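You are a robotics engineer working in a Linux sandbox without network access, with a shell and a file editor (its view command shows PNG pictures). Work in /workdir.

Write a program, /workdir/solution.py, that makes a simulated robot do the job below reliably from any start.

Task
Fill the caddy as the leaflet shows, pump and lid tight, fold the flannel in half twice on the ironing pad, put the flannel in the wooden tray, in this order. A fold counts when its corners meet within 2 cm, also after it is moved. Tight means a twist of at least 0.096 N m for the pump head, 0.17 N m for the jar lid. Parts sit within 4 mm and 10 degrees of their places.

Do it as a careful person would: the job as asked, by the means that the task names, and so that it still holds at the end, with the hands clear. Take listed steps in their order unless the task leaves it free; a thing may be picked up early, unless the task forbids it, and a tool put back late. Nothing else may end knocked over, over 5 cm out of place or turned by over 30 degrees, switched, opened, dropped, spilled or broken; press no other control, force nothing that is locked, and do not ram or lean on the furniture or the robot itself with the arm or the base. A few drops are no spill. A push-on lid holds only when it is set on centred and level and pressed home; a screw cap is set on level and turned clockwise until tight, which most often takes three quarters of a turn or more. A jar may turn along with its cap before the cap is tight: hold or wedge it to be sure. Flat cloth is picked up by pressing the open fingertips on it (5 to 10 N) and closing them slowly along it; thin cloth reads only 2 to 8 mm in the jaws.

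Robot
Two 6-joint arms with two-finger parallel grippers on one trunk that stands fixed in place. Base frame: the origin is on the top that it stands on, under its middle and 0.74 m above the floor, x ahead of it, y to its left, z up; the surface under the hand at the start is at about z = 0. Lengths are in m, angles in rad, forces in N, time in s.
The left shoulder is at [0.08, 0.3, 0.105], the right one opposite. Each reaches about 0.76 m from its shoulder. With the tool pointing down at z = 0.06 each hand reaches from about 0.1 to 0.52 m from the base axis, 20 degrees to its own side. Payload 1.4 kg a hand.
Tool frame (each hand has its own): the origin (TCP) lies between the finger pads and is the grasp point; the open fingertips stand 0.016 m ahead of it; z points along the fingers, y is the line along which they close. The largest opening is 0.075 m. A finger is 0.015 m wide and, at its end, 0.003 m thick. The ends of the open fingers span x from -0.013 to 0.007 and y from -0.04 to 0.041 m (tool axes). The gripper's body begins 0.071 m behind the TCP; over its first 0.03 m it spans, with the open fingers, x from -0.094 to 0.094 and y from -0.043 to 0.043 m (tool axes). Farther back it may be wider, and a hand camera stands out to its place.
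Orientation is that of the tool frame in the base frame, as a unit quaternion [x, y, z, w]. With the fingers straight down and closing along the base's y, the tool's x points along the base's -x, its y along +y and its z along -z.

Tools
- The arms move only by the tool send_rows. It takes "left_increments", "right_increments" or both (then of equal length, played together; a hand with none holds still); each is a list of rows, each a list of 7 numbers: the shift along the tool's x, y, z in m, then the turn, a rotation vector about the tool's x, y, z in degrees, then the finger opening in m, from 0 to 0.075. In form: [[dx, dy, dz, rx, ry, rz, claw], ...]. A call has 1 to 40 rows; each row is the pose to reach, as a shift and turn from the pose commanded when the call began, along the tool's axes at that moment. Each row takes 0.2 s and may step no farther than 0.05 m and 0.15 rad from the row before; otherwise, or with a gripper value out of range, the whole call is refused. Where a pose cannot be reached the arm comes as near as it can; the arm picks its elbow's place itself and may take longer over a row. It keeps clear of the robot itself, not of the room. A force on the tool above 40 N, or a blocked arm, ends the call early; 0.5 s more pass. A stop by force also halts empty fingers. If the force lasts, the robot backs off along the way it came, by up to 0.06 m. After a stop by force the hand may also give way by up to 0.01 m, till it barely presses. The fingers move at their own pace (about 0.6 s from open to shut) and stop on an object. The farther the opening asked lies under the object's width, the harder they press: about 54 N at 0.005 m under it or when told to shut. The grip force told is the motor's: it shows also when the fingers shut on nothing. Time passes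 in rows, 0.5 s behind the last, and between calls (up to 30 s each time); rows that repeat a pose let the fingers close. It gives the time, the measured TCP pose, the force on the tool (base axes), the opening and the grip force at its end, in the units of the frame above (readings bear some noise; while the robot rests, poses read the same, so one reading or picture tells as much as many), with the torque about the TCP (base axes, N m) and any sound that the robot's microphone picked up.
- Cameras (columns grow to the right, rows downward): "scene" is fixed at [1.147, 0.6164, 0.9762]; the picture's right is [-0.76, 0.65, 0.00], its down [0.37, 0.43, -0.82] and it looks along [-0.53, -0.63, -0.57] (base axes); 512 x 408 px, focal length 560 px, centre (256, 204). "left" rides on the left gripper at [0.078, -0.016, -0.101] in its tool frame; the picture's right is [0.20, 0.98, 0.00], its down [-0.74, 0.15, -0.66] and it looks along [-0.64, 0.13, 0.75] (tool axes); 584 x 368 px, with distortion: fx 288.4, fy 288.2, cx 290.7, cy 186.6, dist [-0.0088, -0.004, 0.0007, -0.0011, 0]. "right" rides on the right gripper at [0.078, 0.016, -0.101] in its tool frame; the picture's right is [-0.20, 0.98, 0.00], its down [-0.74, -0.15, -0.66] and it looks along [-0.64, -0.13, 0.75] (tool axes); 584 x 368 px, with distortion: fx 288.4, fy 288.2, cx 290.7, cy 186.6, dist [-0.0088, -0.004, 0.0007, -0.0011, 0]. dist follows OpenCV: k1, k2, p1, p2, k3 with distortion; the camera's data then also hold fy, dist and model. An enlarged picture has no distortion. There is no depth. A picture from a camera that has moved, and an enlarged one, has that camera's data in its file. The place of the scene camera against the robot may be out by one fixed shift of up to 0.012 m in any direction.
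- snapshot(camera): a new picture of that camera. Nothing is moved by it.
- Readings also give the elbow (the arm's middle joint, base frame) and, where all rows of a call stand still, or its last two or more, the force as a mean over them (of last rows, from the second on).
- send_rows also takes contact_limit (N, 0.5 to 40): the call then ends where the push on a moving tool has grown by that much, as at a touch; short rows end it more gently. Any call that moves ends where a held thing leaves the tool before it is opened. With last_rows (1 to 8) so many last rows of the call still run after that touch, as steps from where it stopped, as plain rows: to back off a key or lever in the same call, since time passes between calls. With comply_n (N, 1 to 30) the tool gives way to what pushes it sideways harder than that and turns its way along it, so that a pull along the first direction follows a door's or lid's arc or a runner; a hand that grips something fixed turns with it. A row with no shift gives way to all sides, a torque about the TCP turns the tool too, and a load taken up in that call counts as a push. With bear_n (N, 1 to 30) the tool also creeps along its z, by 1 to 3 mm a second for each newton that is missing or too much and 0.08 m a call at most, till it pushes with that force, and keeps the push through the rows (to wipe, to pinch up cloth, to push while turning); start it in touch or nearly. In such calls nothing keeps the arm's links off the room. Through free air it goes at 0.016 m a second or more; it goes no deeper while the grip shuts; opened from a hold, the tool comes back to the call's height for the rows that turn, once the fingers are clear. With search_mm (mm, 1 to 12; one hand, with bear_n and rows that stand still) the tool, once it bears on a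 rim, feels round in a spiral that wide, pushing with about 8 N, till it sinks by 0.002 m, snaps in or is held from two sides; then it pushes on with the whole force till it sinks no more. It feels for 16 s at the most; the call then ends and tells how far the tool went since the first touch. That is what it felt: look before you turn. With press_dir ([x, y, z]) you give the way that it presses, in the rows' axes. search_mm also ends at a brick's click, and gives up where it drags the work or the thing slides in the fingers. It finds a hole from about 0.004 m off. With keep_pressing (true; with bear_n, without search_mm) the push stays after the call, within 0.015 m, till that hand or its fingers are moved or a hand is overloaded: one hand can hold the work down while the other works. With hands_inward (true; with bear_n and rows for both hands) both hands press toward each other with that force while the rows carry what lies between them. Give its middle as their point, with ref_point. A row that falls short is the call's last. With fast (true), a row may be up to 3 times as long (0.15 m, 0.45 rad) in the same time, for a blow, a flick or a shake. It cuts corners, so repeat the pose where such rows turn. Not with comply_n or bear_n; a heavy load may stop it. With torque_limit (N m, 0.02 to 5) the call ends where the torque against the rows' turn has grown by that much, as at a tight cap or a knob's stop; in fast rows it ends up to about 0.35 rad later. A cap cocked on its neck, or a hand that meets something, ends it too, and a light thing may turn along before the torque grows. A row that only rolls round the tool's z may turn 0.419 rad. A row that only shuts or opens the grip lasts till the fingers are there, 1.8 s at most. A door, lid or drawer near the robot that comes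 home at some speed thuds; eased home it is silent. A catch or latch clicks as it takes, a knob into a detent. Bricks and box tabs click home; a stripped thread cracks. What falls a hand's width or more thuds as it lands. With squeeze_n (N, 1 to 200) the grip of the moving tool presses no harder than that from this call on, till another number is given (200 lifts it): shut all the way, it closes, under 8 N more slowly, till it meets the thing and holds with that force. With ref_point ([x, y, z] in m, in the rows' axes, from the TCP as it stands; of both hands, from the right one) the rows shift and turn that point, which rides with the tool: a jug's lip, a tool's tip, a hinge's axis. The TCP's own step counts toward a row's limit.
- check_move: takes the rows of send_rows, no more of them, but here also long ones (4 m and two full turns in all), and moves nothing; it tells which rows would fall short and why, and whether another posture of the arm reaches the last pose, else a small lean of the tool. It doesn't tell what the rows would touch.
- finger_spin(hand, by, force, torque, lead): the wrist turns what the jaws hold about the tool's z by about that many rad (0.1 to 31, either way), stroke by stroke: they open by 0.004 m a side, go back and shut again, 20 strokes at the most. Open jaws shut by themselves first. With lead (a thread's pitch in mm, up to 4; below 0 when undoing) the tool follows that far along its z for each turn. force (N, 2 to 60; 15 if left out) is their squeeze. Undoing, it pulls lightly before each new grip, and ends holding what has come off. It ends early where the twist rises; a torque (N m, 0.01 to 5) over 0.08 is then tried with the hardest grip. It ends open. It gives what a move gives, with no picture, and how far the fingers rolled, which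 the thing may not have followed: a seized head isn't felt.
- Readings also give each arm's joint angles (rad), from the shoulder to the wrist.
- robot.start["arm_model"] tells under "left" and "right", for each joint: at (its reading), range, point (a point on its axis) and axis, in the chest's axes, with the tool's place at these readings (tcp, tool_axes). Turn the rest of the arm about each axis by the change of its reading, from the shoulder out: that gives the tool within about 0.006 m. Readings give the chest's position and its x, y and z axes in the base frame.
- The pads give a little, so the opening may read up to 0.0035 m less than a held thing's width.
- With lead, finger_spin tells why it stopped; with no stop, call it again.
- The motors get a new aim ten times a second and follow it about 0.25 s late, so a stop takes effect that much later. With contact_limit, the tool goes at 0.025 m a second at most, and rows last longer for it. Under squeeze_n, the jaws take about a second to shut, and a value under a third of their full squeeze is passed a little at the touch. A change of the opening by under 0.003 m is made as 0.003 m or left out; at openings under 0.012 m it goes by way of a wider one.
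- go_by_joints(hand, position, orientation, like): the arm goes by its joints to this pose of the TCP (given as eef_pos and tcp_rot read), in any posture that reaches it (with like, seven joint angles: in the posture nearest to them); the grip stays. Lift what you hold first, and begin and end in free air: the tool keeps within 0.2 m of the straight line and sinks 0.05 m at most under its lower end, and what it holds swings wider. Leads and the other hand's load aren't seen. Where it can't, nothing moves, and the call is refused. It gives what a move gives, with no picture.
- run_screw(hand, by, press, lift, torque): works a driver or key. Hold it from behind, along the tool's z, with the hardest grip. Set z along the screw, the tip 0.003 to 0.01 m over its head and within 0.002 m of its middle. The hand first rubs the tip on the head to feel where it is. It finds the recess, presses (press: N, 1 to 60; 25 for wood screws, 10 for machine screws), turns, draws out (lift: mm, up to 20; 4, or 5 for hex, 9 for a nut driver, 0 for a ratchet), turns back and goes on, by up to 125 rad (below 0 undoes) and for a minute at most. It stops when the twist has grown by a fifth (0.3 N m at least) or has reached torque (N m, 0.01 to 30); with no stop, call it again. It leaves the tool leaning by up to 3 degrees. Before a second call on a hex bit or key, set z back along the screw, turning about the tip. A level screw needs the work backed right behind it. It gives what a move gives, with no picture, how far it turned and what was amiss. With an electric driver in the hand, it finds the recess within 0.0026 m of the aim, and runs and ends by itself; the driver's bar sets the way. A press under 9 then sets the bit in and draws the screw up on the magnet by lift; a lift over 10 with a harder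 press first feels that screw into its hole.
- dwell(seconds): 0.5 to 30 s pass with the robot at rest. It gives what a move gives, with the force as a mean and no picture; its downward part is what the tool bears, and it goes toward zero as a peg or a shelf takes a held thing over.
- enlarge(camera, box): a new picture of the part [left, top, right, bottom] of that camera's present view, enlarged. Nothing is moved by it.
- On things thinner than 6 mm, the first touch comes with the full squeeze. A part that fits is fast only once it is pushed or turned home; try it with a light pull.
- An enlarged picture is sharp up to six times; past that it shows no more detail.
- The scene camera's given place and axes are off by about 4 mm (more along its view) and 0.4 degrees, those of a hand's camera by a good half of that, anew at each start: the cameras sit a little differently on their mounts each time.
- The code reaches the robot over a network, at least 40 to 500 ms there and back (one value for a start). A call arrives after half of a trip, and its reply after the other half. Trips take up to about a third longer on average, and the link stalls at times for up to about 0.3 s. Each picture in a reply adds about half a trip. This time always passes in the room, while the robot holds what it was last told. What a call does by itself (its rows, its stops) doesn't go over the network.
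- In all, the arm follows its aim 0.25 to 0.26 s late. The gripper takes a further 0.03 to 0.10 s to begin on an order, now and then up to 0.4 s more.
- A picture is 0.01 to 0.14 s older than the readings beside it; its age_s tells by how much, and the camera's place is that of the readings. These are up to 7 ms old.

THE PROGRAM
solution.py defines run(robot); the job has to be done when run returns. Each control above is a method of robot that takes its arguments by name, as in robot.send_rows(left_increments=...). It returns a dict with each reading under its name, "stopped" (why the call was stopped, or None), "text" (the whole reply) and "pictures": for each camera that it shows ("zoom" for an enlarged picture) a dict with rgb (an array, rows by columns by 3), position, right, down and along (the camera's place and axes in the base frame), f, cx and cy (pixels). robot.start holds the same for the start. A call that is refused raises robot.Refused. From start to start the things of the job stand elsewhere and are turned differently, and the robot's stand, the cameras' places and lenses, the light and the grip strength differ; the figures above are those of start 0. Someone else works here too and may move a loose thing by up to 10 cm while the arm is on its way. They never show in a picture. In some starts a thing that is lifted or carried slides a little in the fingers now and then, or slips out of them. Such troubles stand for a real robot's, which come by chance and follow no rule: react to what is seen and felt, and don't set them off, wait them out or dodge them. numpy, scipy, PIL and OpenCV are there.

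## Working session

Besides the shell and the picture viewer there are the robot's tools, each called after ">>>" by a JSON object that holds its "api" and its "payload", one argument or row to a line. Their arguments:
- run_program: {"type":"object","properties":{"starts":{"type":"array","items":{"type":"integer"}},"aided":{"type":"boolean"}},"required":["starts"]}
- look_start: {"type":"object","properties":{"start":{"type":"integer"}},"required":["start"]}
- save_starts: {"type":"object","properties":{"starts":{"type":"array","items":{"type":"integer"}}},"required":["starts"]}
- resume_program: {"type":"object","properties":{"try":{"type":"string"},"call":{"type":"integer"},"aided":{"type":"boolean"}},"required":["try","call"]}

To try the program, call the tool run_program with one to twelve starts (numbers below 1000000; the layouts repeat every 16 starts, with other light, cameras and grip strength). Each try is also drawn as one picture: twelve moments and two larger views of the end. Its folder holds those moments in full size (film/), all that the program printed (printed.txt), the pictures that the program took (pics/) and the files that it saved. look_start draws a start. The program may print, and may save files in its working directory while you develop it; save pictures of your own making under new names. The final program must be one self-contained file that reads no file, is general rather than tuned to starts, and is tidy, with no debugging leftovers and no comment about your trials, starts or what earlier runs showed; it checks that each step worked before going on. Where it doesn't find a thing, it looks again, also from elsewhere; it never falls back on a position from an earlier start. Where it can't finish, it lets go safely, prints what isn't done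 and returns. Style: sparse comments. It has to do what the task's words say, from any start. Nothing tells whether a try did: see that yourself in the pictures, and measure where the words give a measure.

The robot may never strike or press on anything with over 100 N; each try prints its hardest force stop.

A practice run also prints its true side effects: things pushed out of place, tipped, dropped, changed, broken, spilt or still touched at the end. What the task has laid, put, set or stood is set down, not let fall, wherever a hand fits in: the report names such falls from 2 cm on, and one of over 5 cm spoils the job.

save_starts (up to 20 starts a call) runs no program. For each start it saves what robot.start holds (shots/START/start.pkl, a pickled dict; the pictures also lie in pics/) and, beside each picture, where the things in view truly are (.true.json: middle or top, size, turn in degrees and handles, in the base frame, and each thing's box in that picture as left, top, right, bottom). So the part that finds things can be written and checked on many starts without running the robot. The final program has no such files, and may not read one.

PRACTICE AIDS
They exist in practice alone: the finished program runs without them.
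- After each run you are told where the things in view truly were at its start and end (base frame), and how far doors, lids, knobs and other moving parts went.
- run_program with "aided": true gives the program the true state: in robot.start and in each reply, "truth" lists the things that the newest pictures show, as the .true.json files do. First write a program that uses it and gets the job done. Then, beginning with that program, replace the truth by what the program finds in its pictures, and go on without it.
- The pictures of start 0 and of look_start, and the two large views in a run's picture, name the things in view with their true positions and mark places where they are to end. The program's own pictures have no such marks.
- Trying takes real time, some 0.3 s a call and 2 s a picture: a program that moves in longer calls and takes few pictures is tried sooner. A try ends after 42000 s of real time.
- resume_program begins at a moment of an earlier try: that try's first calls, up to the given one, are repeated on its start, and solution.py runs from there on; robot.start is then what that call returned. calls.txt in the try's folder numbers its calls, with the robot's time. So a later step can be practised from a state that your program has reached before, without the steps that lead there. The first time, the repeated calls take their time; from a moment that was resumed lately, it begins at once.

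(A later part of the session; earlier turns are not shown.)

```bash
cd /workdir; ls runs/045_start134 | head -80 | tr '\n' ' '; echo; wc runs/045_start134/log.txt; cut -c1-220 runs/045_start134/log.txt | head -150
```

```text
calls.txt ckpt259.pkl ckpt280.pkl ckpt284.pkl ckpt306.pkl ckpt38.pkl ckpt396.pkl ckpt42.pkl ckpt430.pkl ckpt434.pkl ckpt470.pkl ckpt494.pkl ckpt498.pkl ckpt521.pkl ckpt525.pkl ckpt546.pkl ckpt550.pkl ckpt571.pkl ckpt575.pkl ckpt6.pkl ckpt600.pkl ckpt604.pkl ckpt610.pkl ckpt636.pkl ckpt650.pkl ckpt664.pkl ckpt67.pkl ckpt675.pkl ckpt708.pkl ckpt720.pkl film film.png log.txt look001.jpg look001.pkl look002.jpg look002.pkl look003.jpg look003.pkl look004.jpg look004.pkl look005.jpg look005.pkl look006.jpg look006.pkl look007.jpg look007.pkl look008.jpg look008.pkl look009.jpg look009.pkl look010.jpg look010.pkl look011.jpg look011.pkl look012.jpg look012.pkl look013.jpg look013.pkl look014.jpg look014.pkl look015.jpg look015.pkl look016.jpg look016.pkl look017.jpg look017.pkl look018.jpg look018.pkl look019.jpg look019.pkl look020.jpg look020.pkl look021.jpg look021.pkl look022.jpg look022.pkl look023.jpg look023.pkl look024.jpg 
  1038  20241 113049 runs/045_start134/log.txt
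[0 0] > survey
[3 12]    send_rows 13 {} r p[ 315.5 -290.   179.5] F[ 4.9 -1.4  2. ] M[-0.01 -0.05  0.1 ] w75.0 g0  
[5 12] look#1 cpu 0.4  cad9 fla10 pad10 lea10 bot9 lid9 dis8 res10 hol8 tea8 jar6 soa8 blo9 sha8 pum8 || cad10 fla10 pad10 lea9 lid3 dis6 res10 hol7 tea10 jar7 soa7 sha6 fin10 ERR bottle[-11  -1   0] jar[-12   0   0] hol
[6 12] look#2 cpu 0.7  cad9 fla10 pad10 lea10 bot9 lid9 dis8 res10 hol8 tea7 jar6 soa8 blo9 sha8 pum8 || cad10 fla10 pad10 lea9 lid3 dis6 res10 hol7 tea10 jar7 soa7 sha6 fin10 || cad9 fla10 pad9 tra8 lea10 bot7 lid9 dis7
[6 12] < survey None cpu 8.9
[6 12] CKPT 6 survey
[6 12] > install bottle
[6 12] > plan bottle
[6 12] < plan Grip(m11.8 pitch15 yaw-37 side0 way[0. 0. 1.]) None cpu 0.4
[6 12] > grasp bottle
[7 21]    send_rows 22 {} r p[ 313.  -718.3  116.8] F[-0.9  0.7  1. ] M[ 0.01 -0.03  0.  ] w62.0 g0  
[9 21] look#3 cpu 0.3  cad10 bot7 lid9 dis6 hol7 tea4 blo3 pum6 fin10 || cad9 fla10 pad9 lea10 bot9 lid9 dis8 res10 hol9 tea7 jar6 soa9 blo9 sha9 pum7 ERR bottle[-12  -1   0] jar[-12   0   0] holder[-12   0  -1] tealight
[10 24]    send_rows 6 {} r p[ 313.4 -719.6   77. ] F[ 3.6 -4.4  2. ] M[ 0.01  0.06 -0.06] w62.0 g0  
[10 24]    stroke0 miss [-1.1  1.1 -3. ]
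[12 24] look#4 cpu 0.2  cad9 bot8 lid9 dis6 hol7 tea6 blo9 pum7 fin10 || cad9 bot10 lid9 hol10 blo10 pum9 ERR bottle[-12  -1   0] jar[-12   0   0] holder[-12   0  -1] tealight[-12   0   0] shade[-13   1  -1] dish[-11   0
[13 28]    send_rows 6 {} r p[ 314.5 -721.3   68.4] F[ 0.4 -0.4 -0.3] M[-0.03  0.02 -0.05] w62.0 g0  
[13 28]    stroke miss [ 0.5  0.4 -0.2]
[14 29]    send_rows 2 {'squeeze_n': 40} r p[ 312.7 -720.5   67.7] F[-3.   4.8 -0.4] M[0.01 0.01 0.01] w48.0 g36  
[14 29] @ GR [ 0.5  0.4 -0.2] -0.9
[14 29] < grasp True cpu 0.8
[15 31]    send_rows 4 {} r p[ 311.8 -718.7   80.8] F[-1.8  2.  -2.7] M[-0.07  0.02 -0.01] w48.0 g36  
[15 31] > bring
[15 31]    route 37/37
[16 34]    send_rows 7 {} r p[ 226.  -735.9  102.8] F[-1.   6.1 -3.2] M[-0.14 -0.18  0.08] w47.5 g35  
[18 34] look#5 cpu 5.4 MOVED ['caddy'] cad3 lea1 bot8 lid8 dis6 hol7 blo10 pum8 || cad7 fla10 pad10 lea2 bot8 lid9 dis8 res10 hol8 tea8 jar7 soa8 blo9 sha8 pum9 ERR bottle[-11  -3  -1] jar[-12  -1   0] holder[-11  -1  -1
[18 34]    route 47/37
[19 43]    send_rows 8 {} r p[ 162.6 -731.6  139.9] F[ 3.6 -8.4  1.5] M[ 0.01  0.   -0.04] w47.8 g35  
[21 43] look#6 cpu 3.3  cad2 lea1 bot9 lid8 dis8 hol9 blo10 pum7 || cad6 fla10 pad10 lea2 bot7 lid9 dis8 res10 hol8 tea8 jar7 soa8 blo9 sha7 pum9 ERR bottle[-10  -5  -3] jar[-12  -1   0] holder[-11  -1  -1] tealight[-11 
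[22 49]    send_rows 6 {} r p[ 170.8 -734.6  129. ] F[ 0.9 -3.2 -0.4] M[0.02 0.03 0.  ] w47.8 g35  
[22 49]    stroke0 miss [-1.3 -0.3 -1. ]
[24 49] look#7 cpu 2.8  cad2 lea2 bot8 lid8 dis8 hol8 blo10 pum5 || cad4 lea0 bot9 ERR bottle[-11  -3  -1] jar[-11  -1   0] holder[-11  -1  -1] tealight[-11   0   0] shade[-12   0  -1] dish[-10   0   0] rest[-12  -1   0]
[25 55]    send_rows 6 {} r p[ 172.9 -736.   123.1] F[ 0.4 -3.1  0.8] M[ 0.    0.04 -0.02] w47.8 g35  
[25 55]    stroke miss [-0.3  0.9  0.3]
[26 57]    send_rows 6 {} r p[ 172.5 -737.7  117.2] F[ 1.3 -1.8  6.2] M[ 0.18 -0.06 -0.03] w47.8 g35  
[27 65]    send_rows 34 {} r p[ 167.  -737.3  110.2] F[-0.2  2.7 -2.9] M[-0.02  0.03  0.04] w45.2 g36  
[27 65]    stirred [-7.9 -1.5  3.6]
[29 65] look#8 cpu 3.4 MOVED ['caddy'] cad9 lea2 bot4 lid6 dis5 blo10 || cad9 lea0 bot1 ERR bottle[-15   4  -3] jar[-11  -1   0] holder[-11  -1  -1] tealight[-11   0   0] shade[-12   0  -1] dish[-10   0   0] rest[-12  -1
[30 72]    send_rows 6 {} r p[ 164.3 -736.3  110.3] F[-1.1  2.2 -0.6] M[0.03 0.01 0.03] w45.0 g36  
[32 72] look#9 cpu 0.2  cad9 lea2 bot4 lid8 dis8 blo10 || cad9 lea0 bot1 ERR bottle[-16   4  -2] jar[-11  -1   0] holder[-11  -1  -1] tealight[-11   0   0] shade[-12   0  -1] dish[-10   0   0] rest[-12  -1   0] soap[-11 
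[33 80]    send_rows 34 {} r p[ 178.6 -758.1  113.7] F[ 1.  -1.3 -0.9] M[-0.04 -0.04  0.01] w45.2 g36  
[33 80]    stirred [ 2.  -3.9  5.9]
[35 80] look#10 cpu 2.5 MOVED ['caddy'] cad10 lea3 bot4 lid8 dis9 blo9 || cad10 lea1 bot2 ERR bottle[-15   3  -3] jar[-11  -1   0] holder[-11  -1  -1] tealight[-11   0   0] shade[-12   0  -1] dish[-10   0   0] rest[-11  
[36 86]    send_rows 6 {} r p[ 180.4 -758.8  110.3] F[-3.   6.4 -4.3] M[-0.05 -0.06  0.06] w45.2 g35  
[38 86] look#11 cpu 0.2  cad10 lea2 bot5 lid8 dis7 blo10 || cad9 lea0 bot2 ERR bottle[-14   3  -3] jar[-11  -1   0] holder[-11  -1  -1] tealight[-11   0   0] shade[-12   0  -1] dish[-10   0   0] rest[-11  -1   0] soap[-1
[38 86] @ LOW bott s2 ok [-16,14,2] t1 [202,-660]94
[38 86] < bring None cpu 18.8
[38 86] CKPT 38 bring
[38 86] > release caddy
[39 89]    send_rows 2 {} r p[ 179.4 -759.1  110.5] F[-0.6  1.7 -1.9] M[-0.01  0.    0.01] w57.3 g0  
[40 91]    send_rows 5 {} r p[ 175.9 -752.   161.5] F[-2.8  8.6 -4.7] M[-0.06 -0.07 -0.02] w57.3 g0  
[40 91] < release None cpu 0.0
[42 91] look#12 cpu 1.1  cad10 lea3 bot7 lid8 dis9 hol7 blo10 fin10 || cad10 lea1 bot9 ERR bottle[-10  -2   0] jar[-11  -1   0] holder[-11  -1  -1] tealight[-11   0   0] shade[-12   0  -1] dish[-10   0   0] rest[-11  -1 
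[42 91] < install None cpu 21.2
[42 91] CKPT 42 install
[42 91] @ T bott 91
[42 91] > install pump
[42 91] > plan pump
[42 91] < plan Grip(m9.3 pitch38 yaw-31 side0 way[0. 0. 1.]) None cpu 0.2
[42 91] > grasp pump
[43 96]    send_rows 8 {} r p[ 304.5 -640.7  137.1] F[ 1.1 -2.2  1.1] M[0.07 0.01 0.01] w42.3 g0  
[45 96] look#13 cpu 0.4  cad10 bot9 lid8 dis6 hol7 tea6 blo10 sha7 pum7 || cad9 fla10 pad9 lea3 bot8 lid9 dis9 res10 hol8 tea8 jar6 soa8 blo9 sha8 pum8 ERR bottle[-10  -2   0] jar[-11  -1   0] holder[-11   0  -1] tealigh
[46 99]    send_rows 6 {} r p[ 307.9 -636.1  108.5] F[-2.   2.5  0.2] M[0.08 0.06 0.02] w42.3 g0  
[46 99]    stroke0 miss [-0.  -1.9  4.7]
[48 99] look#14 cpu 0.3  cad10 bot8 lid9 dis6 hol6 tea8 jar5 blo9 sha7 pum7 || cad8 res10 jar5 blo10 pum8 ERR bottle[-10  -2   0] jar[-11  -1   0] holder[-11   0  -1] tealight[-11   0   0] shade[-12   1   0] dish[-10   0
[49 102]    send_rows 6 {} r p[ 305.  -634.7   90.5] F[-0.3  0.4  0.8] M[ 0.02  0.04 -0.05] w42.3 g0  
[49 102]    stroke miss [-1.1  0.8 -1. ]
[50 104]    send_rows 2 {'squeeze_n': 200} r p[ 305.5 -635.1   90.8] F[0.2 0.8 0.2] M[-0.03 -0.03  0.03] w30.0 g59  
[50 104] @ GR [-1.1  0.8 -1. ] -0.6
[50 104] < grasp True cpu 0.8
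[51 106]    send_rows 6 {} r p[ 304.7 -634.   143.6] F[-0.4  0.7 -1.6] M[ 0.   -0.01  0.  ] w30.0 g59  
[51 106] > sweep pump True
[51 106] < sweep 1.832595714594046 Grip(m9.4 pitch38 yaw-40 side0 way[0. 0. 1.]) cpu 0.0
[51 106] > bring
[51 106]    route 170/170
[52 109]    send_rows 8 {} r p[ 188.5 -773.3  209.8] F[ 0.1  5.7 -5.4] M[-0.06  0.03 -0.08] w30.0 g59  
[54 109] look#15 cpu 0.6  lea1 bot8 lid8 dis7 pum7 || cad9 fla10 pad10 lea3 bot8 lid9 dis9 res10 hol8 tea9 jar6 soa8 blo9 sha8 pum9 ERR bottle[-10  -2   0] jar[-11  -1   0] holder[-11   0  -1] tealight[-11   0   0] shade
[55 113]    send_rows 6 {} r p[ 190.7 -776.4  197.1] F[ 0.5 -6.4  3.2] M[0.02 0.04 0.01] w30.0 g59  
[55 113]    stroke0 miss [ 0.8  0.1 -1.1]
[57 113] look#16 cpu 0.5  lea1 bot8 lid8 dis7 pum7 || cad10 lea0 bot9 pum9 ERR bottle[-10  -2   0] jar[-11  -1   0] holder[-11   0  -1] tealight[-11   0   0] shade[-12   1   0] dish[-10   0   0] rest[-11   0   0] soap[-1
[58 116]    send_rows 6 {} r p[ 189.6 -776.7  196.3] F[ 1.2 -4.2  1.3] M[ 0.01  0.04 -0.01] w30.0 g59  
[58 116]    stroke miss [-0.5 -0.   1. ]
[59 119]    send_rows 8 {} r p[ 188.7 -777.3  156.7] F[ 1.1 -2.9  0.6] M[ 0.01  0.03 -0.04] w30.0 g59  
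[60 121]    send_rows 6 {} r p[ 188.1 -778.6  151. ] F[ 1.5 -7.   1.9] M[ 0.08  0.09 -0.03] w30.0 g59  
[60 121]    stroke0 miss [-1.3 -0.6 -0.4]
[62 121] look#17 cpu 0.5  cad10 lea1 bot8 lid9 dis7 hol8 pum7 || cad10 lea0 bot9 pum9 ERR bottle[-10  -2   0] jar[-11  -1   0] holder[-11   0  -1] tealight[-11   0   0] shade[-12   1   0] dish[-10   0   0] rest[-11   0  
[63 124]    send_rows 6 {} r p[ 188.6 -776.6  147.4] F[ 0.9 -7.2  1.3] M[ 0.07  0.03 -0.07] w30.0 g58  
[63 124]    stroke miss [-0.5  0.9  1.2]
[64 126]    send_rows 6 {} r p[ 186.4 -775.3  136. ] F[ 1.1 -4.4  5.7] M[ 0.1   0.13 -0.06] w30.0 g59  
[65 128]    send_rows 6 {} r p[ 187.2 -774.4  136.5] F[-0.5  4.4 -2.9] M[-0.08  0.01  0.06] w30.0 g59  
[67 128] look#18 cpu 0.2  cad10 lea1 bot8 lid9 dis6 hol7 pum7 || cad9 lea0 bot3 pum10 ERR bottle[-8 -4  0] jar[-11  -1   0] holder[-11   0  -1] tealight[-11   0   0] shade[-12   1   0] dish[-10   0   0] rest[-11   0   0]
[67 128] @ LOW pump s0 ok [-3,1,1] t0 [202,-660]94
[67 128] < bring None cpu 2.2
[67 128] CKPT 67 bring
[68 137]    send_rows 29 {} r p[ 204.5 -773.9  130.8] F[0.6 0.5 5.2] M[0.08 0.16 0.07] w30.0 g59  
[69 138]    send_rows 5 {} r p[ 202.5 -775.   133.2] F[-0.2  0.7 -0.6] M[ 0.01  0.   -0.04] w30.0 g59  
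[69 138] @ TW pump 105 N8 0.07 before 1 [202,-660]94
[69 138] > release bottle
[70 140]    send_rows 2 {} r p[ 203.3 -774.8  132.5] F[ 0.   0.4 -0.2] M[-0.05 -0.01 -0.01] w70.0 g0  
[71 142]    send_rows 5 {} r p[ 223.1 -757.6  169.3] F[-1.8  3.3 -2. ] M[ 0.02 -0.03  0.04] w70.0 g0  
[71 142] < release None cpu 0.0
[73 142] look#19 cpu 0.3  cad10 lea0 bot7 pum7 fin10 || cad9 fla10 pad10 lea4 bot7 lid9 dis8 res10 hol8 tea8 jar7 soa8 blo9 sha8 pum7 ERR bottle[-9 -3  0] jar[-11  -1   0] holder[-11   0  -1] tealight[-11   0   0] shade[
[73 142] > sweep pump
[73 142] < sweep 1.3089969389957472 Grip(m10.2 pitch45 yaw-75 side0 way[0. 0. 1.]) cpu 0.1
[73 142] > grasp pump
[74 147]    send_rows 14 {} r p[ 194.9 -771.6  185.6] F[ 1.3 -0.8  0.3] M[ 0.03 -0.01  0.  ] w70.0 g0  
[76 147] look#20 cpu 0.3  lea1 bot5 pum7 fin10 || cad9 fla10 pad10 lea3 bot8 lid9 dis8 res10 hol9 tea8 jar6 soa8 blo9 sha8 pum6 ERR bottle[-10  -3   0] jar[-11  -1   0] holder[-11   0  -1] tealight[-11   0   0] shade[-12
[77 151]    send_rows 6 {} r p[ 194.1 -771.5  158.8] F[-1.3  3.1 -0.3] M[ 0.   -0.05  0.04] w70.0 g0  
[77 151]    stroke0 miss [ 0.6 -0.5  5.6]
[79 151] look#21 cpu 0.2  cad10 lea1 bot8 pum6 fin10 || cad9 lea1 bot5 pum8 ERR bottle[-10  -3   0] jar[-11  -1   0] holder[-11   0  -1] tealight[-11   0   0] shade[-12   1   0] dish[-10   0   0] rest[-11   0   0] soap[-
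[80 154]    send_rows 6 {} r p[ 192.7 -769.7  140.7] F[ 0.4 -1.2  0.9] M[-0.01  0.02 -0.03] w70.0 g0  
[80 154]    stroke miss [-0.6  1.3 -0.2]
[81 156]    send_rows 2 {'squeeze_n': 200} r p[ 192.4 -770.   139.2] F[-0.1  0.2  0.3] M[ 0.01  0.   -0.01] w29.7 g59  
[81 156] @ GR [-0.6  1.3 -0.2] -1.6
[81 156] < grasp True cpu 0.7
[82 161]    send_rows 23 {} r p[ 210.9 -780.8  128.8] F[-5.5  6.3  3.1] M[-0.21 -0.07 -0.07] w29.7 g58  
[83 163]    send_rows 5 {} r p[ 214.1 -787.9  132.9] F[ 3.  -5.6  2.4] M[ 0.   -0.01  0.05] w29.7 g58  
[83 163] @ TW pump 75 N8 -0.07 before 257 [210,-676]95
[83 163] > release bottle
[84 164]    send_rows 2 {} r p[ 213.6 -786.8  130.6] F[ 0.4 -1.4  0.3] M[-0.07 -0.06  0.03] w69.8 g0  
[85 166]    send_rows 5 {} r p[ 212.2 -783.5  178.1] F[-0.9  0.5 -1.5] M[-0.02 -0.01 -0.05] w69.8 g0  
[85 166] < release None cpu 0.0
[87 166] look#22 cpu 3.8 MOVED ['caddy'] lea1 bot5 pum7 fin10 || cad9 fla10 pad10 lea4 bot7 lid9 dis8 res10 hol8 tea8 jar7 soa8 blo9 sha8 pum9 ERR bottle[-11  -2   0] jar[-11  -1   0] holder[-11   0  -1] tealight[-11   0
[87 166] > sweep pump
[87 166] < sweep 2.007128639793479 Grip(m8.8 pitch30 yaw-20 side0 way[-0.4  0.2  0.9]) cpu 0.1
[87 166] > grasp pump
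[88 177]    send_rows 26 {} r p[ 178.  -785.8  173.8] F[-0.6 -0.1  0. ] M[ 0.01  0.01 -0.04] w69.8 g0  
[90 177] look#23 cpu 0.4  cad9 lea0 bot5 lid8 dis7 hol7 tea8 blo10 pum7 fin10 || cad9 fla10 pad10 lea3 bot7 lid9 dis8 res10 hol8 tea8 jar6 soa8 blo9 sha8 pum9 ERR bottle[-11  -2   0] jar[-11  -1   0] holder[-11  -1  -1] 
[91 181]    send_rows 6 {} r p[ 191.5 -792.8  143.3] F[ 0.6 -3.9  2.4] M[ 0.   -0.01  0.05] w69.8 g0  
[91 181]    stroke0 miss [-1.1  1.3 -0.7]
[93 181] look#24 cpu 0.3  cad10 lea0 bot7 lid9 dis7 hol7 tea8 blo10 pum6 fin10 || cad10 lea1 bot8 pum9 ERR bottle[-11  -2   0] jar[-11  -1   0] holder[-11  -1  -1] tealight[-11   0   0] shade[-12   0   0] dish[-10   0   
[94 184]    send_rows 6 {} r p[ 198.9 -795.9  133.6] F[ 0.7 -7.8  3.5] M[0.07 0.   0.1 ] w69.8 g0  
[94 184]    stroke miss [-0.4 -0.9 -0.3]
[95 186]    send_rows 2 {'squeeze_n': 200} r p[ 198.1 -794.3  133.1] F[ 0.9 -1.8  0.6] M[ 0.03 -0.03 -0.02] w29.5 g59  
[95 186] @ GR [-0.4 -0.9 -0.3] -0.8
[95 186] < grasp True cpu 0.9
[96 193]    send_rows 31 {} r p[ 212.1 -791.8  131.5] F[-2.6  4.7  3.5] M[0.02 0.04 0.06] w29.5 g58  
[97 195]    send_rows 5 {} r p[ 212.8 -792.   133.4] F[ 4.2 -7.8  3.6] M[ 0.05 -0.01  0.03] w29.5 g59  
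[97 195] @ TW pump 115 N8 0.06 before 183 [210,-676]95
[97 195] > release bottle
[98 196]    send_rows 2 {} r p[ 211.5 -791.2  133. ] F[ 0.5 -1.1  0.1] M[0.01 0.   0.  ] w69.5 g0  
[99 198]    send_rows 5 {} r p[ 211.2 -788.5  178.6] F[-4.3  5.8 -4.6] M[-0.03 -0.05  0.05] w69.5 g0  
[99 198] < release None cpu 0.0
[101 198] look#25 cpu 0.4  cad10 lea0 bot6 pum8 fin10 || cad9 fla10 pad9 lea3 bot9 lid9 dis8 res10 hol8 tea8 jar7 soa8 blo10 sha8 pum8 ERR bottle[-10  -3   0] jar[-11  -1   0] holder[-11  -1  -1] tealight[-11   0   0] sh
[101 198] > sweep pump
[101 198] < sweep 0.6981317007977318 Grip(m10.2 pitch45 yaw-105 side0 way[0. 0. 1.]) cpu 0.1
[101 198] > grasp pump
[102 202]    send_rows 7 {} r p[ 208.8 -786.9  183.1] F[ 0.7 -2.   1.6] M[ 0.03 -0.02 -0.06] w69.5 g0  
[104 202] look#26 cpu 0.3  lea4 bot8 pum7 fin10 || cad9 fla10 pad10 lea3 bot8 lid8 dis8 res10 hol8 tea9 jar6 soa8 blo10 sha8 pum9 ERR bottle[-10  -3   0] jar[-11  -1   0] holder[-11  -1  -1] tealight[-11   0   0] shade[-
[105 205]    send_rows 6 {} r p[ 209.7 -786.6  156.6] F[ 0.8 -0.6  0.3] M[ 0.01  0.   -0.02] w69.5 g0  
[105 205]    stroke0 miss [-0.5  1.3  4.7]
```

```bash
cd /workdir; cat src/p7_job.py
```

```text
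# ---------------------------------------------------------------- the caddy

PITCHES = np.arange(0, 61, 7.5) * DEG
APPROACH = 45 * MM
GOOD_GAP = 8 * MM
Grip = namedtuple('Grip', 'merit tool way pitch side width')
# A cap sinks on its thread over that angle; the push keeps its vessel from turning along before the twist is reached.
Cap = namedtuple('Cap', 'angle sink push twist')
CAPS = {'pump': Cap(720 * DEG, 7 * MM, 22, 0.096), 'lid': Cap(540 * DEG, 5.5 * MM, 36, 0.17)}


def grip_on(height, yaw, pitch):
    """The tool, in a part's frame, with the fingertips at a height over its foot."""
    return shift(np.multiply.outer(height + 5 * np.cos(pitch) + 6 * np.sin(pitch), MM * Z)) @ aimed(yaw, pitch) @ shift(-TIP)


def lift_of(name):
    return (57 if name == 'pump' else 15) * MM


class Caddy:
    """Takes the parts to their places with one hand."""

    def __init__(self, world, eyes, arm):
        self.world, self.eyes, self.arm = world, eyes, arm

    def views(self, focus=None):
        close = self.eyes.bench() if focus is None else self.eyes.around(focus, 0.06)
        return [self.eyes.hand(self.arm), close]

    def look(self, focus=None, touched=None):
        return self.eyes.look(self.views(focus), touched)

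    def vantages(self):
        middle = place_of(self.world['caddy']) * [1, 1, 0]
        for x, y, z, yaw in ((0.08, 0.33, 0.18, -55), (0.06, 0.1, 0.19, -30), (0.15, 0.18, 0.19, -70), (0.05, 0, 0.18, -15)):
            poses = shift(middle + (x, y, z)) @ aimed(yaw * DEG, PITCHES)
            able = self.arm.clearance(poses, OPEN) > MARGIN
            if able.any():
                yield poses[able.argmax()]

    def survey(self):
        world, eyes, arm = self.world, self.eyes, self.arm
        eyes.find_caddy()
        for each in world.arms.values():
            eyes.find_fingers(each, View(each.reply['pictures'][each.name], each.lens))
        views = [eyes.bench(), View(arm.reply['pictures'][arm.name], arm.lens)]
        world.fit(views, world.align(views[1]))
        eyes.find_furniture(eyes.whole)
        eyes.find_parts(views[:1])
        world.fit(views + [eyes.whole])
        self.find_missing()

    def find_missing(self):
        world, eyes, arm = self.world, self.eyes, self.arm
        for pose in self.vantages():
            arm.go(pose)
            views = [eyes.bench(), eyes.hand(arm)]
            eyes.look(views)
            eyes.forget_doubtful(views)
            whole = eyes.scene()
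            eyes.find_furniture(whole, views[1])
            eyes.find_parts(views)
            eyes.find_parts(views[:1])
            eyes.look(views + [whole])
            if all(name in world.things for name in LOOSE):
                return
        raise Trouble('not found: ' + ', '.join(name for name in LOOSE if name not in world.things))

    def best_grip(self, name, poses, pitch, side, spare, lift):
        """Over a part's poses and the turns that make no difference, the grip that has most room."""
        part, period = PARTS[name], SHAPES[name].period % (2 * np.pi)
        yaws = np.arange(0, 2 * np.pi - 0.01, period or 7.5 * DEG) + (1 - side) * np.pi / 2
        tools = (poses.reshape(-1, 1, 4, 4) @ grip_on(part.grip, yaws, pitch)).reshape(-1, 4, 4)
        if name == 'pump' and self.world.parent[name] == 'block':
            tools = tools[nozzle_gap(inv(poses) @ tools) > 3 * MM]
        return self.best_of(name, tools, pitch, side, min(part.widths[side] * MM + 2 * spare, OPEN), lift)

    def best_of(self, name, tools, pitch, side, width, lift):
        allow = {name: 1, PARTS[name].base: 4 * MM}
        room = self.arm.joints(raised(tools[:, None], np.array([0, lift])))[1].min(1)
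        able = np.flatnonzero(room > 0.05)
        if not len(able):
            return Grip(-1, None, None, pitch, side, width)
        near = self.arm.clearance(raised(tools[able], 4 * MM), width, allow)
        order = np.argsort(-np.minimum(near, GOOD_GAP) - 0.1 * near - 6 * MM * np.minimum(room[able], 0.4))[:6]
        near, tools, room = near[order], tools[able[order]], room[able[order]]
        ways = unit(Z - np.array([0, 0.7, 9])[:, None] * tools[:, None, :3, 2])
        steps = shift(ways[:, :, None] * APPROACH * np.array([[0.4], [0.7], [1]])) @ tools[:, None, None]
        gaps = np.minimum(self.arm.clearance(steps, width, allow).min(-1), near[:, None])
        room = np.minimum(room, 0.4)[:, None] + 4 * np.minimum(self.arm.joints(steps)[1].min(-1) - 0.08, 0)
        merit = np.minimum(gaps, GOOD_GAP) + 0.1 * gaps + (6 * room - 3 * pitch - [0, 0.2, 0.4]) * MM
        i, j = np.unravel_index(merit.argmax(), merit.shape)
        return Grip(merit[i, j], tools[i], ways[i, j], pitch, side, width)

    def taking(self, name, poses, pitch, side):
        return self.best_grip(name, poses, pitch, side, 6 * MM, lift_of(name))

    def leaving(self, name, poses, pitch, side):
        return self.best_grip(name, poses, pitch, side, 3.5 * MM, (PARTS[name].depth + 22) * MM)

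    def seat(self, name):
        T = self.world[PARTS[name].base] @ seat_of(name)
        return upright(T)

    def plan(self, name):
        """The grip to take a part with, and the spot to set it down on first if no grip gets it home."""
        kinds = [(pitch, side) for side in range(len(PARTS[name].widths)) for pitch in PITCHES]
        takes = [self.taking(name, upright(self.world[name]), *kind) for kind in kinds]
        leaves = [self.leaving(name, self.seat(name), *kind) for kind in kinds]
        take, leave = max(zip(takes, leaves), key=lambda pair: sum(np.sort([grip.merit for grip in pair]) * (1, 0.2)))
        direct = min(take.merit, leave.merit)
        if direct < 4 * MM:
            for skew in (0, 10 * DEG, 18 * DEG):
                if skew and SHAPES[name].period == np.pi:
                    turned = upright(self.world[name]) @ turn(Z, np.array([-skew, skew]))
                    takes += [self.best_grip(name, turned, *kind, 9 * MM, 15 * MM) for kind in kinds]
                first = max(takes, key=lambda grip: grip.merit)
                if first.merit > 6 * MM:
                    break
            merit, spot = self.spot(name, first, [grip for grip in leaves if grip.merit > max(direct + MM, 0)])
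            if min(merit, first.merit) > max(direct + MM, 0):
                return first, spot
        if direct < 0:
            raise Trouble('there is no room to handle the ' + name)
        return take, None

    def spot(self, name, first, seconds):
        """A free spot among the parts where one grip can be changed for another."""
        spots = shift(RANDOM.uniform((0.08, -0.17, 0), (0.26, 0.17, 0), (2500, 3))) @ upright(self.world['caddy'])
        spots = spots @ turn(Z, RANDOM.uniform(0, np.pi, len(spots)))
        footprint = SHAPES[name].skin[::4] * [1, 1, 0] + 15 * MM * Z
        spots = spots[self.world.distance(carry(spots, footprint), {name: 1}).min(1) > 9 * MM]
        best = -1, None
        for second in seconds:
            yaws = np.pi * np.arange(2) + (1 - second.side) * np.pi / 2
            tools = raised(spots[:, None] @ grip_on(PARTS[name].grip, yaws, second.pitch), APPROACH)
            for T in spots[self.arm.joints(tools)[1].max(1) > 0.05][:30]:
                merit = second.merit + 3 * MM
                for grip in (second, first):
                    merit = min(merit, self.taking(name, T, grip.pitch, grip.side).merit) if merit > best[0] else merit
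                best = (merit, T) if merit > best[0] else best
        return best

    def grasp(self, name, grip):
        """Closes the fingers on the part, unless it turns out to stand elsewhere."""
        world, arm, part = self.world, self.arm, PARTS[name]
        hold = inv(upright(world[name])) @ grip.tool

        def tools(*away):
            return shift(np.outer(away, grip.way) * MM) @ upright(world[name]) @ hold

        def high():
            return (arm.tip - tips(tools(0)[0])) @ grip.way

        arm.claw = grip.width
        arm.go(shift(APPROACH * grip.way) @ grip.tool)
        if self.look():
            return False
        stroke = arm.stroke(tools(13)[0], grip.way)
        if not self.look(world[name]):
            for away in (1, 0, 0, 0):
                stroke(tools(away)[0])
                if abs(high()) < 2 * MM:
                    break
            if abs(high()) < 3 * MM:
                arm.jaws(0, part.squeeze)
        if not part.widths[grip.side] * MM - 5 * MM < arm.width < grip.width - 7 * MM:
            absent = arm.width < 5 * MM and not world.parent[name]
            arm.jaws(grip.width)
            self.withdraw(name)
            if name not in self.look() and absent:
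                world.forget(name)
                self.find_missing()
            return False
        held = inv(arm.pose) @ world[name]
        skew = wrap(np.arctan2(held[1, 1], held[1, 0]), np.pi / 2) * (SHAPES[name].period == np.pi)
        held = held @ turn(Z, 0.7 * skew)
        held[1, 3] -= carry(held, part.grip * MM * Z[None])[0, 1]
        world.set(name, held, spread(1, (1, 1, 1 + abs(skew) / DEG / 2)), arm.name)
        arm.held = name
        return True

    def holding(self, T):
        """The tool poses that put the held part at T."""
        return T @ inv(self.world.value[self.arm.held])

    def bring(self, part, target):
        """Carries the held part to its target and lowers it until it rests there."""
        arm = self.arm

        def over(height):
            return self.holding(raised(target(), height * MM))

        for _ in range(3):
            arm.go(over(part.depth + 19))
            if not self.look():
                break
        if part.depth > part.rim:
            stroke = arm.stroke(over(part.depth + 9))
            self.look(target())
            stroke(over(part.depth + 6))
            arm.drive(arm.joints(paced(straight(arm.pose, over(part.rim + 14)), 8 * MM))[0] + arm.lag, True)
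        for _ in range(4):
            stroke = arm.stroke(over(part.rim + 9))
            self.look(target())
            stroke(over(part.rim + 4))
            if self.lower(part, target):
                return
            arm.glide(raised(arm.pose, 8 * MM), 4 * MM, 0)
        raise Trouble('the %s does not go into its place' % arm.held)

    def lower(self, part, target):
        """Presses the held part down; where it stays on the rim, rolls it round there until it drops in."""
        world, arm = self.world, self.arm

        def height():
            return (inv(target()) @ world[arm.held])[2, 3] / MM

        def press(T, forces, lag=0):
            path = raised(T, np.linspace(0, min(target()[2, 3] - T[2, 3], 0), len(forces)))
            arm.bear(self.holding(path), place_of(target()), down(forces), lag)

        press(raised(target(), (part.rim + 2) * MM), (0, 0.5, 1, 2, 3, 3), arm.lag)
        for lean in (7, 9, 5, None):
            if not part.rim or height() < part.rim - min(0.55 * part.rim, 3.5 if lean else 2):
                press(upright(world[arm.held]), (3, 4, 4, 4, 2, 0))
                self.look(target(), 'caddy')
                most = max(2.8, 0 if lean else part.rim - 2) if part.base else 8
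                if height() < most and tilt_of(world[arm.held]) < 5 * DEG:
                    return True
            if not (part.rim and lean):
                return False
            self.stir(part, target, lean * DEG)
            self.look(target(), 'caddy')

    def tipped(self, part, target, ways, leans):
        """The tool poses that tip the held part toward these ways on the rim, as far as there is room."""
        arm, T = self.arm, raised(target(), part.rim * MM)
        shares = np.linspace(0, 1, 5)[:, None, None]

        def poses(turns):
            return self.holding(shift(place_of(T)) @ small(np.concatenate([0 * turns, turns], -1)) @ turn(Z, yaw_of(T)))

        turns = np.cross(Z, ways) * leans[:, None]
        gaps = arm.clearance(raised(poses(shares * turns), 4 * MM), arm.width, {part.base: 1})
        share = (np.cumprod(gaps > min(gaps[0, 0] - MM, 2 * MM), 0).sum(0) - 1) / 4
        share = (share + 0.25 * abs(np.subtract.outer(np.arange(len(share)), np.arange(len(share))))).min(1)
        return poses(share[:, None] * turns)

    def stir(self, part, target, lean):
        """Rolls the held part round on the rim, pushing it so that its low side catches in the opening or on the neck."""
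        ways = turn(Z, RANDOM.uniform(0, 7) + 0.4 * np.arange(34))[:, :3, 0]
        size = np.interp(np.arange(34), (-1, 3, 20, 31), (0, 1, 1, 0))
        push = -2.2 if self.arm.held in ('pump', 'lid', 'shade') else 2.2
        forces = push * np.sqrt(size)[:, None] * ways + down([4.5] * 32 + [3, 1])
        self.arm.bear(raised(self.tipped(part, target, ways, lean * size), -2 * MM), place_of(target()) + part.rim * MM * Z, forces)

    def release(self, grip, T, base):
        """Lets go of the part, which now stands at T, and draws the hand back."""
        name, self.arm.held = self.arm.held, None
        self.arm.jaws(grip.width)
        self.world.put(name, T, spread((1, 1, 0.5), (0.5, 0.5, 2)) if base else spread((2, 2, 0.03), (0.02, 0.02, 3)), base)
        self.withdraw(name)

    def withdraw(self, name):
        T = self.arm.pose
        way = self.best_of(name, T[None], 0, 0, self.arm.width, 0).way
        move({self.arm: [shift(APPROACH * (-T[:3, 2] if way is None else way)) @ T]}, 10 * MM)

    def twist(self, angle, push):
        """Turns the held cap clockwise while bearing down on it; tells the twist that it took, or None if stopped."""
        world, arm = self.world, self.arm
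        cap = world[arm.held]
        axis = shift(place_of(self.seat(arm.held)) * [1, 1, 0] + cap[2, 3] * Z) @ turn(Z, yaw_of(cap))
        ramp = np.linspace(0, 1, 4 + int(push / 4))[1:]
        path = paced(self.holding(axis @ turn(Z, np.linspace(0, -angle, 200))), angle=0.085)
        start = self.holding(cap @ small(np.outer(ramp, between(cap, axis))))
        point = place_of(axis) + (PARTS[arm.held].grip + 8) * MM * Z
        if not arm.bear(np.vstack([start, path]), point, down(push * np.r_[ramp, np.ones(len(path))])):
            return None
        twist = arm.reply[arm.name + '_torque'][2]
        arm.bear(np.array([arm.pose] * len(ramp)), point, down(push * (1 - ramp)))
        return twist

    def screw(self, name, angle, grip):
        """Turns the held cap stroke by stroke till it is tight."""
        cap = CAPS[name]
        turned, best, push = 0, 0, cap.push
        for _ in range(24):
            if grip:
                firm = turned + angle > 0.9 * cap.angle and angle > 50 * DEG
                twist = self.twist(angle, push if firm else 8)
                if twist is None:
                    push *= 0.9
                else:
                    turned += angle
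                    best = max(best, twist) if firm and turned > cap.angle else best
                self.leave_cap(name, grip, turned / cap.angle)
                if turned > 1.1 * cap.angle + 60 * DEG and best > cap.twist + 0.04:
                    return
            angle, grip = self.take_cap(name)
        raise Trouble('the %s does not get tight' % name)

    def point_nozzle(self):
        """Turns the bottle by its tight pump till the nozzle points ahead, if three strokes can do it."""
        def askew():
            return (yaw_of(inv(self.world['caddy']) @ self.world['pump']) + 8 * DEG) % (2 * np.pi) - 8 * DEG

        for strokes in (3, 2, 1):
            if 8 * DEG < askew() < strokes * 150 * DEG:
                angle, grip = self.take_cap('pump')
                if grip:
                    self.twist(min(angle, askew()), 8)
                    self.leave_cap('pump', grip, 1)

    def take_cap(self, name):
        """Takes hold of a seated cap; gives the angle that it can be turned by, and the grip, or None."""
        angle, grip = self.sweep(name, PITCHES[1:7])
        if angle < 20 * DEG:
            angle, grip = self.sweep(name, PITCHES[1:], give=2.5 * MM)
        with suppress(Trouble):
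            if grip and self.grasp(name, grip):
                return angle, grip
        self.look(self.world[name])
        return 0, None

    def leave_cap(self, name, grip, share):
        """Lets go of a cap that is screwed on by that share of its thread."""
        T = raised(self.seat(name), -CAPS[name].sink * min(share, 1))
        self.release(grip, shift(place_of(T)) @ turn(Z, yaw_of(self.world[name])), PARTS[name].base)
        if name == 'pump' and share >= 1:
            move({self.arm: [raised(self.arm.pose, 30 * MM)]})
        self.look(touched='caddy')
        if name == 'pump' and share >= 1:
            self.eyes.find_nozzle(self.views(self.world[name]))

    def sweep(self, name, pitches, gripped=False, give=0):
        """The grip on a seated cap from which the hand can turn it farthest, and how far."""
        T, yaws = shift(place_of(self.seat(name))), np.arange(-180, 180, 5) * DEG
        width, best = (70 if name == 'pump' else 62) * MM, (0, None)
        for pitch in pitches:
            tools = T @ grip_on(PARTS[name].grip, yaws, pitch)
            gap = self.arm.clearance(tools, width, {name: 1, PARTS[name].base: 4 * MM})
            clear = (gap > 5 * MM - give) & (self.arm.joints(raised(tools, 4 * MM))[1] > 0.06)
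            free = nozzle_gap(inv(self.world[name]) @ tools) > 3 * MM - give if name == 'pump' and not gripped else clear
            lift = (PARTS[name].depth + 22) * MM if gripped else 0
            for i in sorted(np.flatnonzero(clear & free), key=lambda i: -np.argmin(clear[i::-1])):
                angle = 5 * DEG * (np.argmin(clear[i::-1]) - 1)
                grip = self.best_of(name, tools[i:i + 1], pitch, 0, width, lift) if angle > best[0] else None
                if grip and grip.merit > 4 * MM - give:
                    best = angle, grip
        return best

    def facing(self, name, place, grip):
        """The target for the held part, turned about its axis to suit the grip."""
        spin = yaw_of(inv(place()) @ grip.tool @ self.world.value[name])
        spin -= wrap(spin, np.pi) * (SHAPES[name].period == np.pi)
        return lambda: place() @ turn(Z, spin)

    def set_down(self, name, take, spot):
        """Puts the held part on a free spot of the table, or the pump back into its block."""
        leave = self.leaving(name, spot, take.pitch, take.side)
        leave = take if leave.tool is None else leave
        target = self.facing(name, lambda: spot, leave)
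        self.bring(PARTS[name]._replace(base=None, depth=50 * (name == 'pump'), rim=0), target)
        self.release(leave, target(), 'block' if name == 'pump' else None)

    def put_in(self, name, take):
        """Puts the held part in its place; tells whether it is seen to sit there."""
        part = PARTS[name]
        angle, leave = self.sweep(name, [take.pitch], True) if name in CAPS else (0, None)
        leave = leave or self.leaving(name, self.seat(name), take.pitch, take.side)
        target = self.facing(name, lambda: self.seat(name), leave)
        try:
            self.bring(part, target)
        except Trouble:
            if name == 'pump' and norm(place_of(inv(target()) @ self.world[name])) < 40 * MM:
                self.release(leave, self.world[name], part.base)
            raise
        if name in CAPS:
            self.screw(name, angle, leave)
            if name == 'pump':
                self.point_nozzle()
        else:
            self.release(leave, target(), part.base)
            self.look(target(), name)
        off = inv(target()) @ self.world[name]
        if name not in CAPS and max(norm(place_of(off)), off[2, 3] + 0.03 * tilt_of(off)) > 3.3 * MM:
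            return False
        level = shift(place_of(off) * [1, 1, name in CAPS]) @ turn(Z, yaw_of(off))
        self.world.put(name, target() @ level, spread((0.7, 0.7, 0.15), (0.2, 0.2, 2)), part.base)
        return True

    def find_lost(self, name):
        """Looks for a part that has left the hand, in its place if it was near that, else on the table."""
        world, arm = self.world, self.arm
        arm.held, seat = None, self.seat(name)
        near = norm(place_of(world[name]) - place_of(seat)) < 30 * MM
        world.put(name, shift(place_of(seat)) @ turn(Z, yaw_of(world[name])), spread(2, 3), PARTS[name].base)
        arm.jaws(min(PARTS[name].widths[0] * MM + 8 * MM, OPEN))
        move({arm: [raised(arm.pose, 0.05)]})
        arm.jaws(OPEN)
        views = self.views(seat)
        self.eyes.look(views)
        if not near or self.eyes.agreement(views, [name])[0] < 0.55:
            world.forget(name)
            self.find_missing()

    def give_up(self):
        """Lowers a part that is still in the hand till it stands on something, and lets it go."""
        arm, name = self.arm, self.arm.held
        if name:
            arm.held, T = None, self.world[name]
            heights = np.linspace(0, -T[2, 3], 4 + int(T[2, 3] / (8 * MM)))
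            arm.drive(arm.joints(raised(arm.pose, heights))[0], True)
            self.world.put(name, self.world[name], spread(3, 5))
            arm.jaws(min(arm.width + 8 * MM, OPEN))
            self.withdraw(name)

    def install(self, name):
        """Takes a part to its place, by way of a free spot where the grip has to be changed."""
        world, arm, reason = self.world, self.arm, 'the %s does not stay in its place' % name
        origin = upright(world[name])
        for _ in range(8):
            try:
                take, spot = self.plan(name)
                if not self.grasp(name, take):
                    continue
                if name == 'pump' or world[name][2, 3] < 3 * MM:
                    origin = shift(place_of(world[name]) * [1, 1, name == 'pump']) @ turn(Z, yaw_of(world[name]))
                arm.glide(raised(arm.pose, lift_of(name)), 15 * MM)
                if spot is not None:
                    self.set_down(name, take, spot)
                    self.look(spot)
                elif self.put_in(name, take):
                    return
            except Trouble as error:
                reason = str(error)
                if isinstance(error, Slip):
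                    self.find_lost(name)
                elif name in CAPS and world.parent[name] == PARTS[name].base:
                    break
                elif arm.held:
                    self.set_down(name, take, origin)
                self.look()
        raise Trouble(reason)


def nozzle_gap(tools):
    """How far fingers that hold the pump's collar, at these poses in its frame, keep off its nozzle."""
    P = carry(inv(tools), np.linspace(12, 28, 5)[:, None] * MM * X + 35.5 * MM * Z) / MM
    P[..., 1] = abs(P[..., 1]) - 15.3
    return np.min([convex(piece)(P) for piece in FINGER], axis=(0, 2)) * MM - 3 * MM
```

```bash
cd /workdir; grep -E '@|MOVED|!!|> install|stirred|Trouble' runs/045_start134/log.txt | cut -c1-150 | sed -n 1,110p
```

```text
[6 12] > install bottle
[14 29] @ GR [ 0.5  0.4 -0.2] -0.9
[18 34] look#5 cpu 5.4 MOVED ['caddy'] cad3 lea1 bot8 lid8 dis6 hol7 blo10 pum8 || cad7 fla10 pad10 lea2 bot8 lid9 dis8 res10 hol8 tea8 jar7 soa8 blo9
[27 65]    stirred [-7.9 -1.5  3.6]
[29 65] look#8 cpu 3.4 MOVED ['caddy'] cad9 lea2 bot4 lid6 dis5 blo10 || cad9 lea0 bot1 ERR bottle[-15   4  -3] jar[-11  -1   0] holder[-11  -1  -1] t
[33 80]    stirred [ 2.  -3.9  5.9]
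[35 80] look#10 cpu 2.5 MOVED ['caddy'] cad10 lea3 bot4 lid8 dis9 blo9 || cad10 lea1 bot2 ERR bottle[-15   3  -3] jar[-11  -1   0] holder[-11  -1  -1]
[38 86] @ LOW bott s2 ok [-16,14,2] t1 [202,-660]94
[42 91] @ T bott 91
[42 91] > install pump
[50 104] @ GR [-1.1  0.8 -1. ] -0.6
[67 128] @ LOW pump s0 ok [-3,1,1] t0 [202,-660]94
[69 138] @ TW pump 105 N8 0.07 before 1 [202,-660]94
[81 156] @ GR [-0.6  1.3 -0.2] -1.6
[83 163] @ TW pump 75 N8 -0.07 before 257 [210,-676]95
[87 166] look#22 cpu 3.8 MOVED ['caddy'] lea1 bot5 pum7 fin10 || cad9 fla10 pad10 lea4 bot7 lid9 dis8 res10 hol8 tea8 jar7 soa8 blo9 sha8 pum9 ERR bot
[95 186] @ GR [-0.4 -0.9 -0.3] -0.8
[97 195] @ TW pump 115 N8 0.06 before 183 [210,-676]95
[110 213] @ GR [-0.9 -0.4 -0.8] -1.8
[112 219] @ TW pump 40 N8 0.06 before 70 [210,-676]95
[124 240] @ GR [0.2 0.3 0.9] -0.2
[126 249] @ TW pump 115 N8 0.03 before 31 [210,-676]95
[138 266] @ GR [-0.6  0.6 -0.5] -1.7
[140 274] @ TW pump 80 N8 0.05 before 277 [210,-676]95
[152 293] @ GR [-0.9  0.3  0. ] -1.1
[154 302] @ TW pump 115 N8 0.07 before 197 [210,-676]95
[167 321] @ GR [1.7 0.5 1.1] 0.2
[169 328] @ TW pump 45 N8 0.02 before 83 [210,-676]95
[181 347] @ GR [-0.8  1.5  0.2] -0.4
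[183 357] @ TW pump 115 N22 0.18 before 39 [210,-676]95
[198 377] @ GR [-0.2  0.3 -0.8] -1.0
[200 387] @ TW pump 95 N22 -0.03 before 0 [216,-685]95
[205 392] look#47 cpu 3.0 MOVED ['caddy'] lea0 pum7 fin10 || cad9 fla10 pad9 lea4 bot6 lid9 dis8 res10 hol8 tea8 jar6 soa8 blo10 sha8 pum9 ERR bottle[
[216 414] @ GR [ 1.6 -0.9 -1. ] -1.4
[218 422] @ TW pump 105 N8 0.08 before 1 [216,-685]95
[233 441] @ GR [-1.  -0.2  0.7] -0.8
[235 447] @ TW pump 45 N8 0.07 before 1 [216,-685]95
[250 465] @ GR [-0.   1.7  0.9] -0.2
[252 471] @ TW pump 25 N8 -0.07 before 1 [221,-692]96
[259 476] @ T pump 476
[259 476] > install jar
[268 494] @ GR [ 0.1 -0.4 -1.1] -2.0
[280 512] @ LOW jar s0 ok [1,1,1] t1 [221,-692]96
[284 517] @ T jar 517
[284 517] > install lid
[294 538] @ GR [-0.3  0.3  1.4] 2.3
[306 555] @ LOW lid s0 ok [0,1,-1] t1 [221,-691]96
[308 565] @ TW lid 95 N8 0.09 before 19 [221,-691]96
[320 583] @ GR [-1.   0.1 -0.3] -0.3
[322 591] @ TW lid 100 N8 0.05 before 287 [221,-691]96
[334 609] @ GR [-1.3 -0.1 -0.1] -0.3
[336 617] @ TW lid 100 N8 0.07 before 192 [221,-691]96
[348 636] @ GR [-0.2 -0.5  0.5] -0.7
[350 645] @ TW lid 100 N8 0.08 before 96 [221,-691]96
[362 663] @ GR [-0.5  1.1 -1. ] -1.0
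[364 674] @ TW lid 100 N36 0.08 before 2 [221,-691]96
[376 692] @ GR [0.6 0.8 0.3] 0.4
[378 704] @ TW lid 100 N36 0.22 before 263 [221,-691]96
[390 722] @ GR [-1.2  1.  -0.7] -0.6
[392 733] @ TW lid 95 N36 0.27 before 199 [214,-696]97
[396 736] @ T lid 736
[396 736] > install holder
[418 787] @ GR [-0.7  1.4 -0.6] -0.1
[430 804] @ LOW hold s0 ok [0,2,0] t0 [215,-696]97
[434 813] @ T hold 813
[434 813] > install dish
[458 856] @ GR [-0.2  1.1 -0.6] -2.6
[470 872] @ LOW dish s0 ok [-1,-1,1] t0 [215,-696]97
[482 893] @ GR [-1.6  1.2 -0.3] -0.2
[494 916] @ LOW dish s0 ok [-1,-1,1] t0 [215,-696]97
[498 921] @ T dish 921
[498 921] > install rest
[506 934] @ GR [-1.  -0.6 -0.7] -1.0
[516 955]    stirred [-2.2  1.1  1.6]
[521 958] @ LOW rest s1 ok [-1,1,0] t0 [214,-696]97
[525 963] @ T rest 963
[525 963] > install tealight
[534 978] @ GR [ 0.4 -0.8  0.7] 1.9
[546 996] @ LOW teal s0 ok [0,0,1] t1 [214,-696]97
[550 1001] @ T teal 1001
[550 1001] > install soap
[559 1018] @ GR [ 0.4 -0.9  0.6] 1.3
[571 1038] @ LOW soap s0 ok [0,0,1] t1 [214,-696]97
[575 1043] @ T soap 1043
[575 1043] > install shade
[583 1057] @ GR [-0.9  1.8 -0.7] -2.2
[600 1082] @ LOW shad s0 ok [-1,1,2] t0 [214,-696]97
[604 1087] @ T shad 1087
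[604 1087] @ END bot[0,-1,104] pum[6,-2,131] jar[2,1,75] lid[4,17,74] hol[0,1,39] dis[2,1,22] res[1,2,33] tea[0,2,48] soa[0,1,54] sha[-1,2,87] nozzle 
[626 1127] @ nip l [-17,-27] w4.7
[631 1137] @ nip r [-19,1] w4.0
[650 1166] @ F1 [[5,-14],[-9,4]]
[660 1187] @ nip r [1,30] w11.8
[675 1206] @ SEC [[-5,0],[1,1],[0,-6],[4,6]] **13**
[688 1230] @ OV -24
[690 1232] @ OV 2
[692 1234] @ OV 12
[694 1237] @ PU [6,10,18,0] z [25,32,38,43] 18
[696 1244] @ GR [ 57.5 556.  -26.8] -26.3
[696 1244] @ SH l45 w8.8 [-2,-14,41]
[708 1264] @ TO_ [[-3,2],[2,-3],[1,-8],[0,10]] **18**
[718 1284] look#159 cpu 3.4 MOVED ['tray'] cad10 pad10 lea2 dis8 res8 soa9 blo10 sha9 fin10 || cad8 pad9 tra6 lea7 bot9 lid5 dis7 res7 hol10 tea8 jar3
[720 1284] @ SQU [[-4,3],[1,-4],[2,-7],[1,8]] **14**
[720 1284] @ DONE
```

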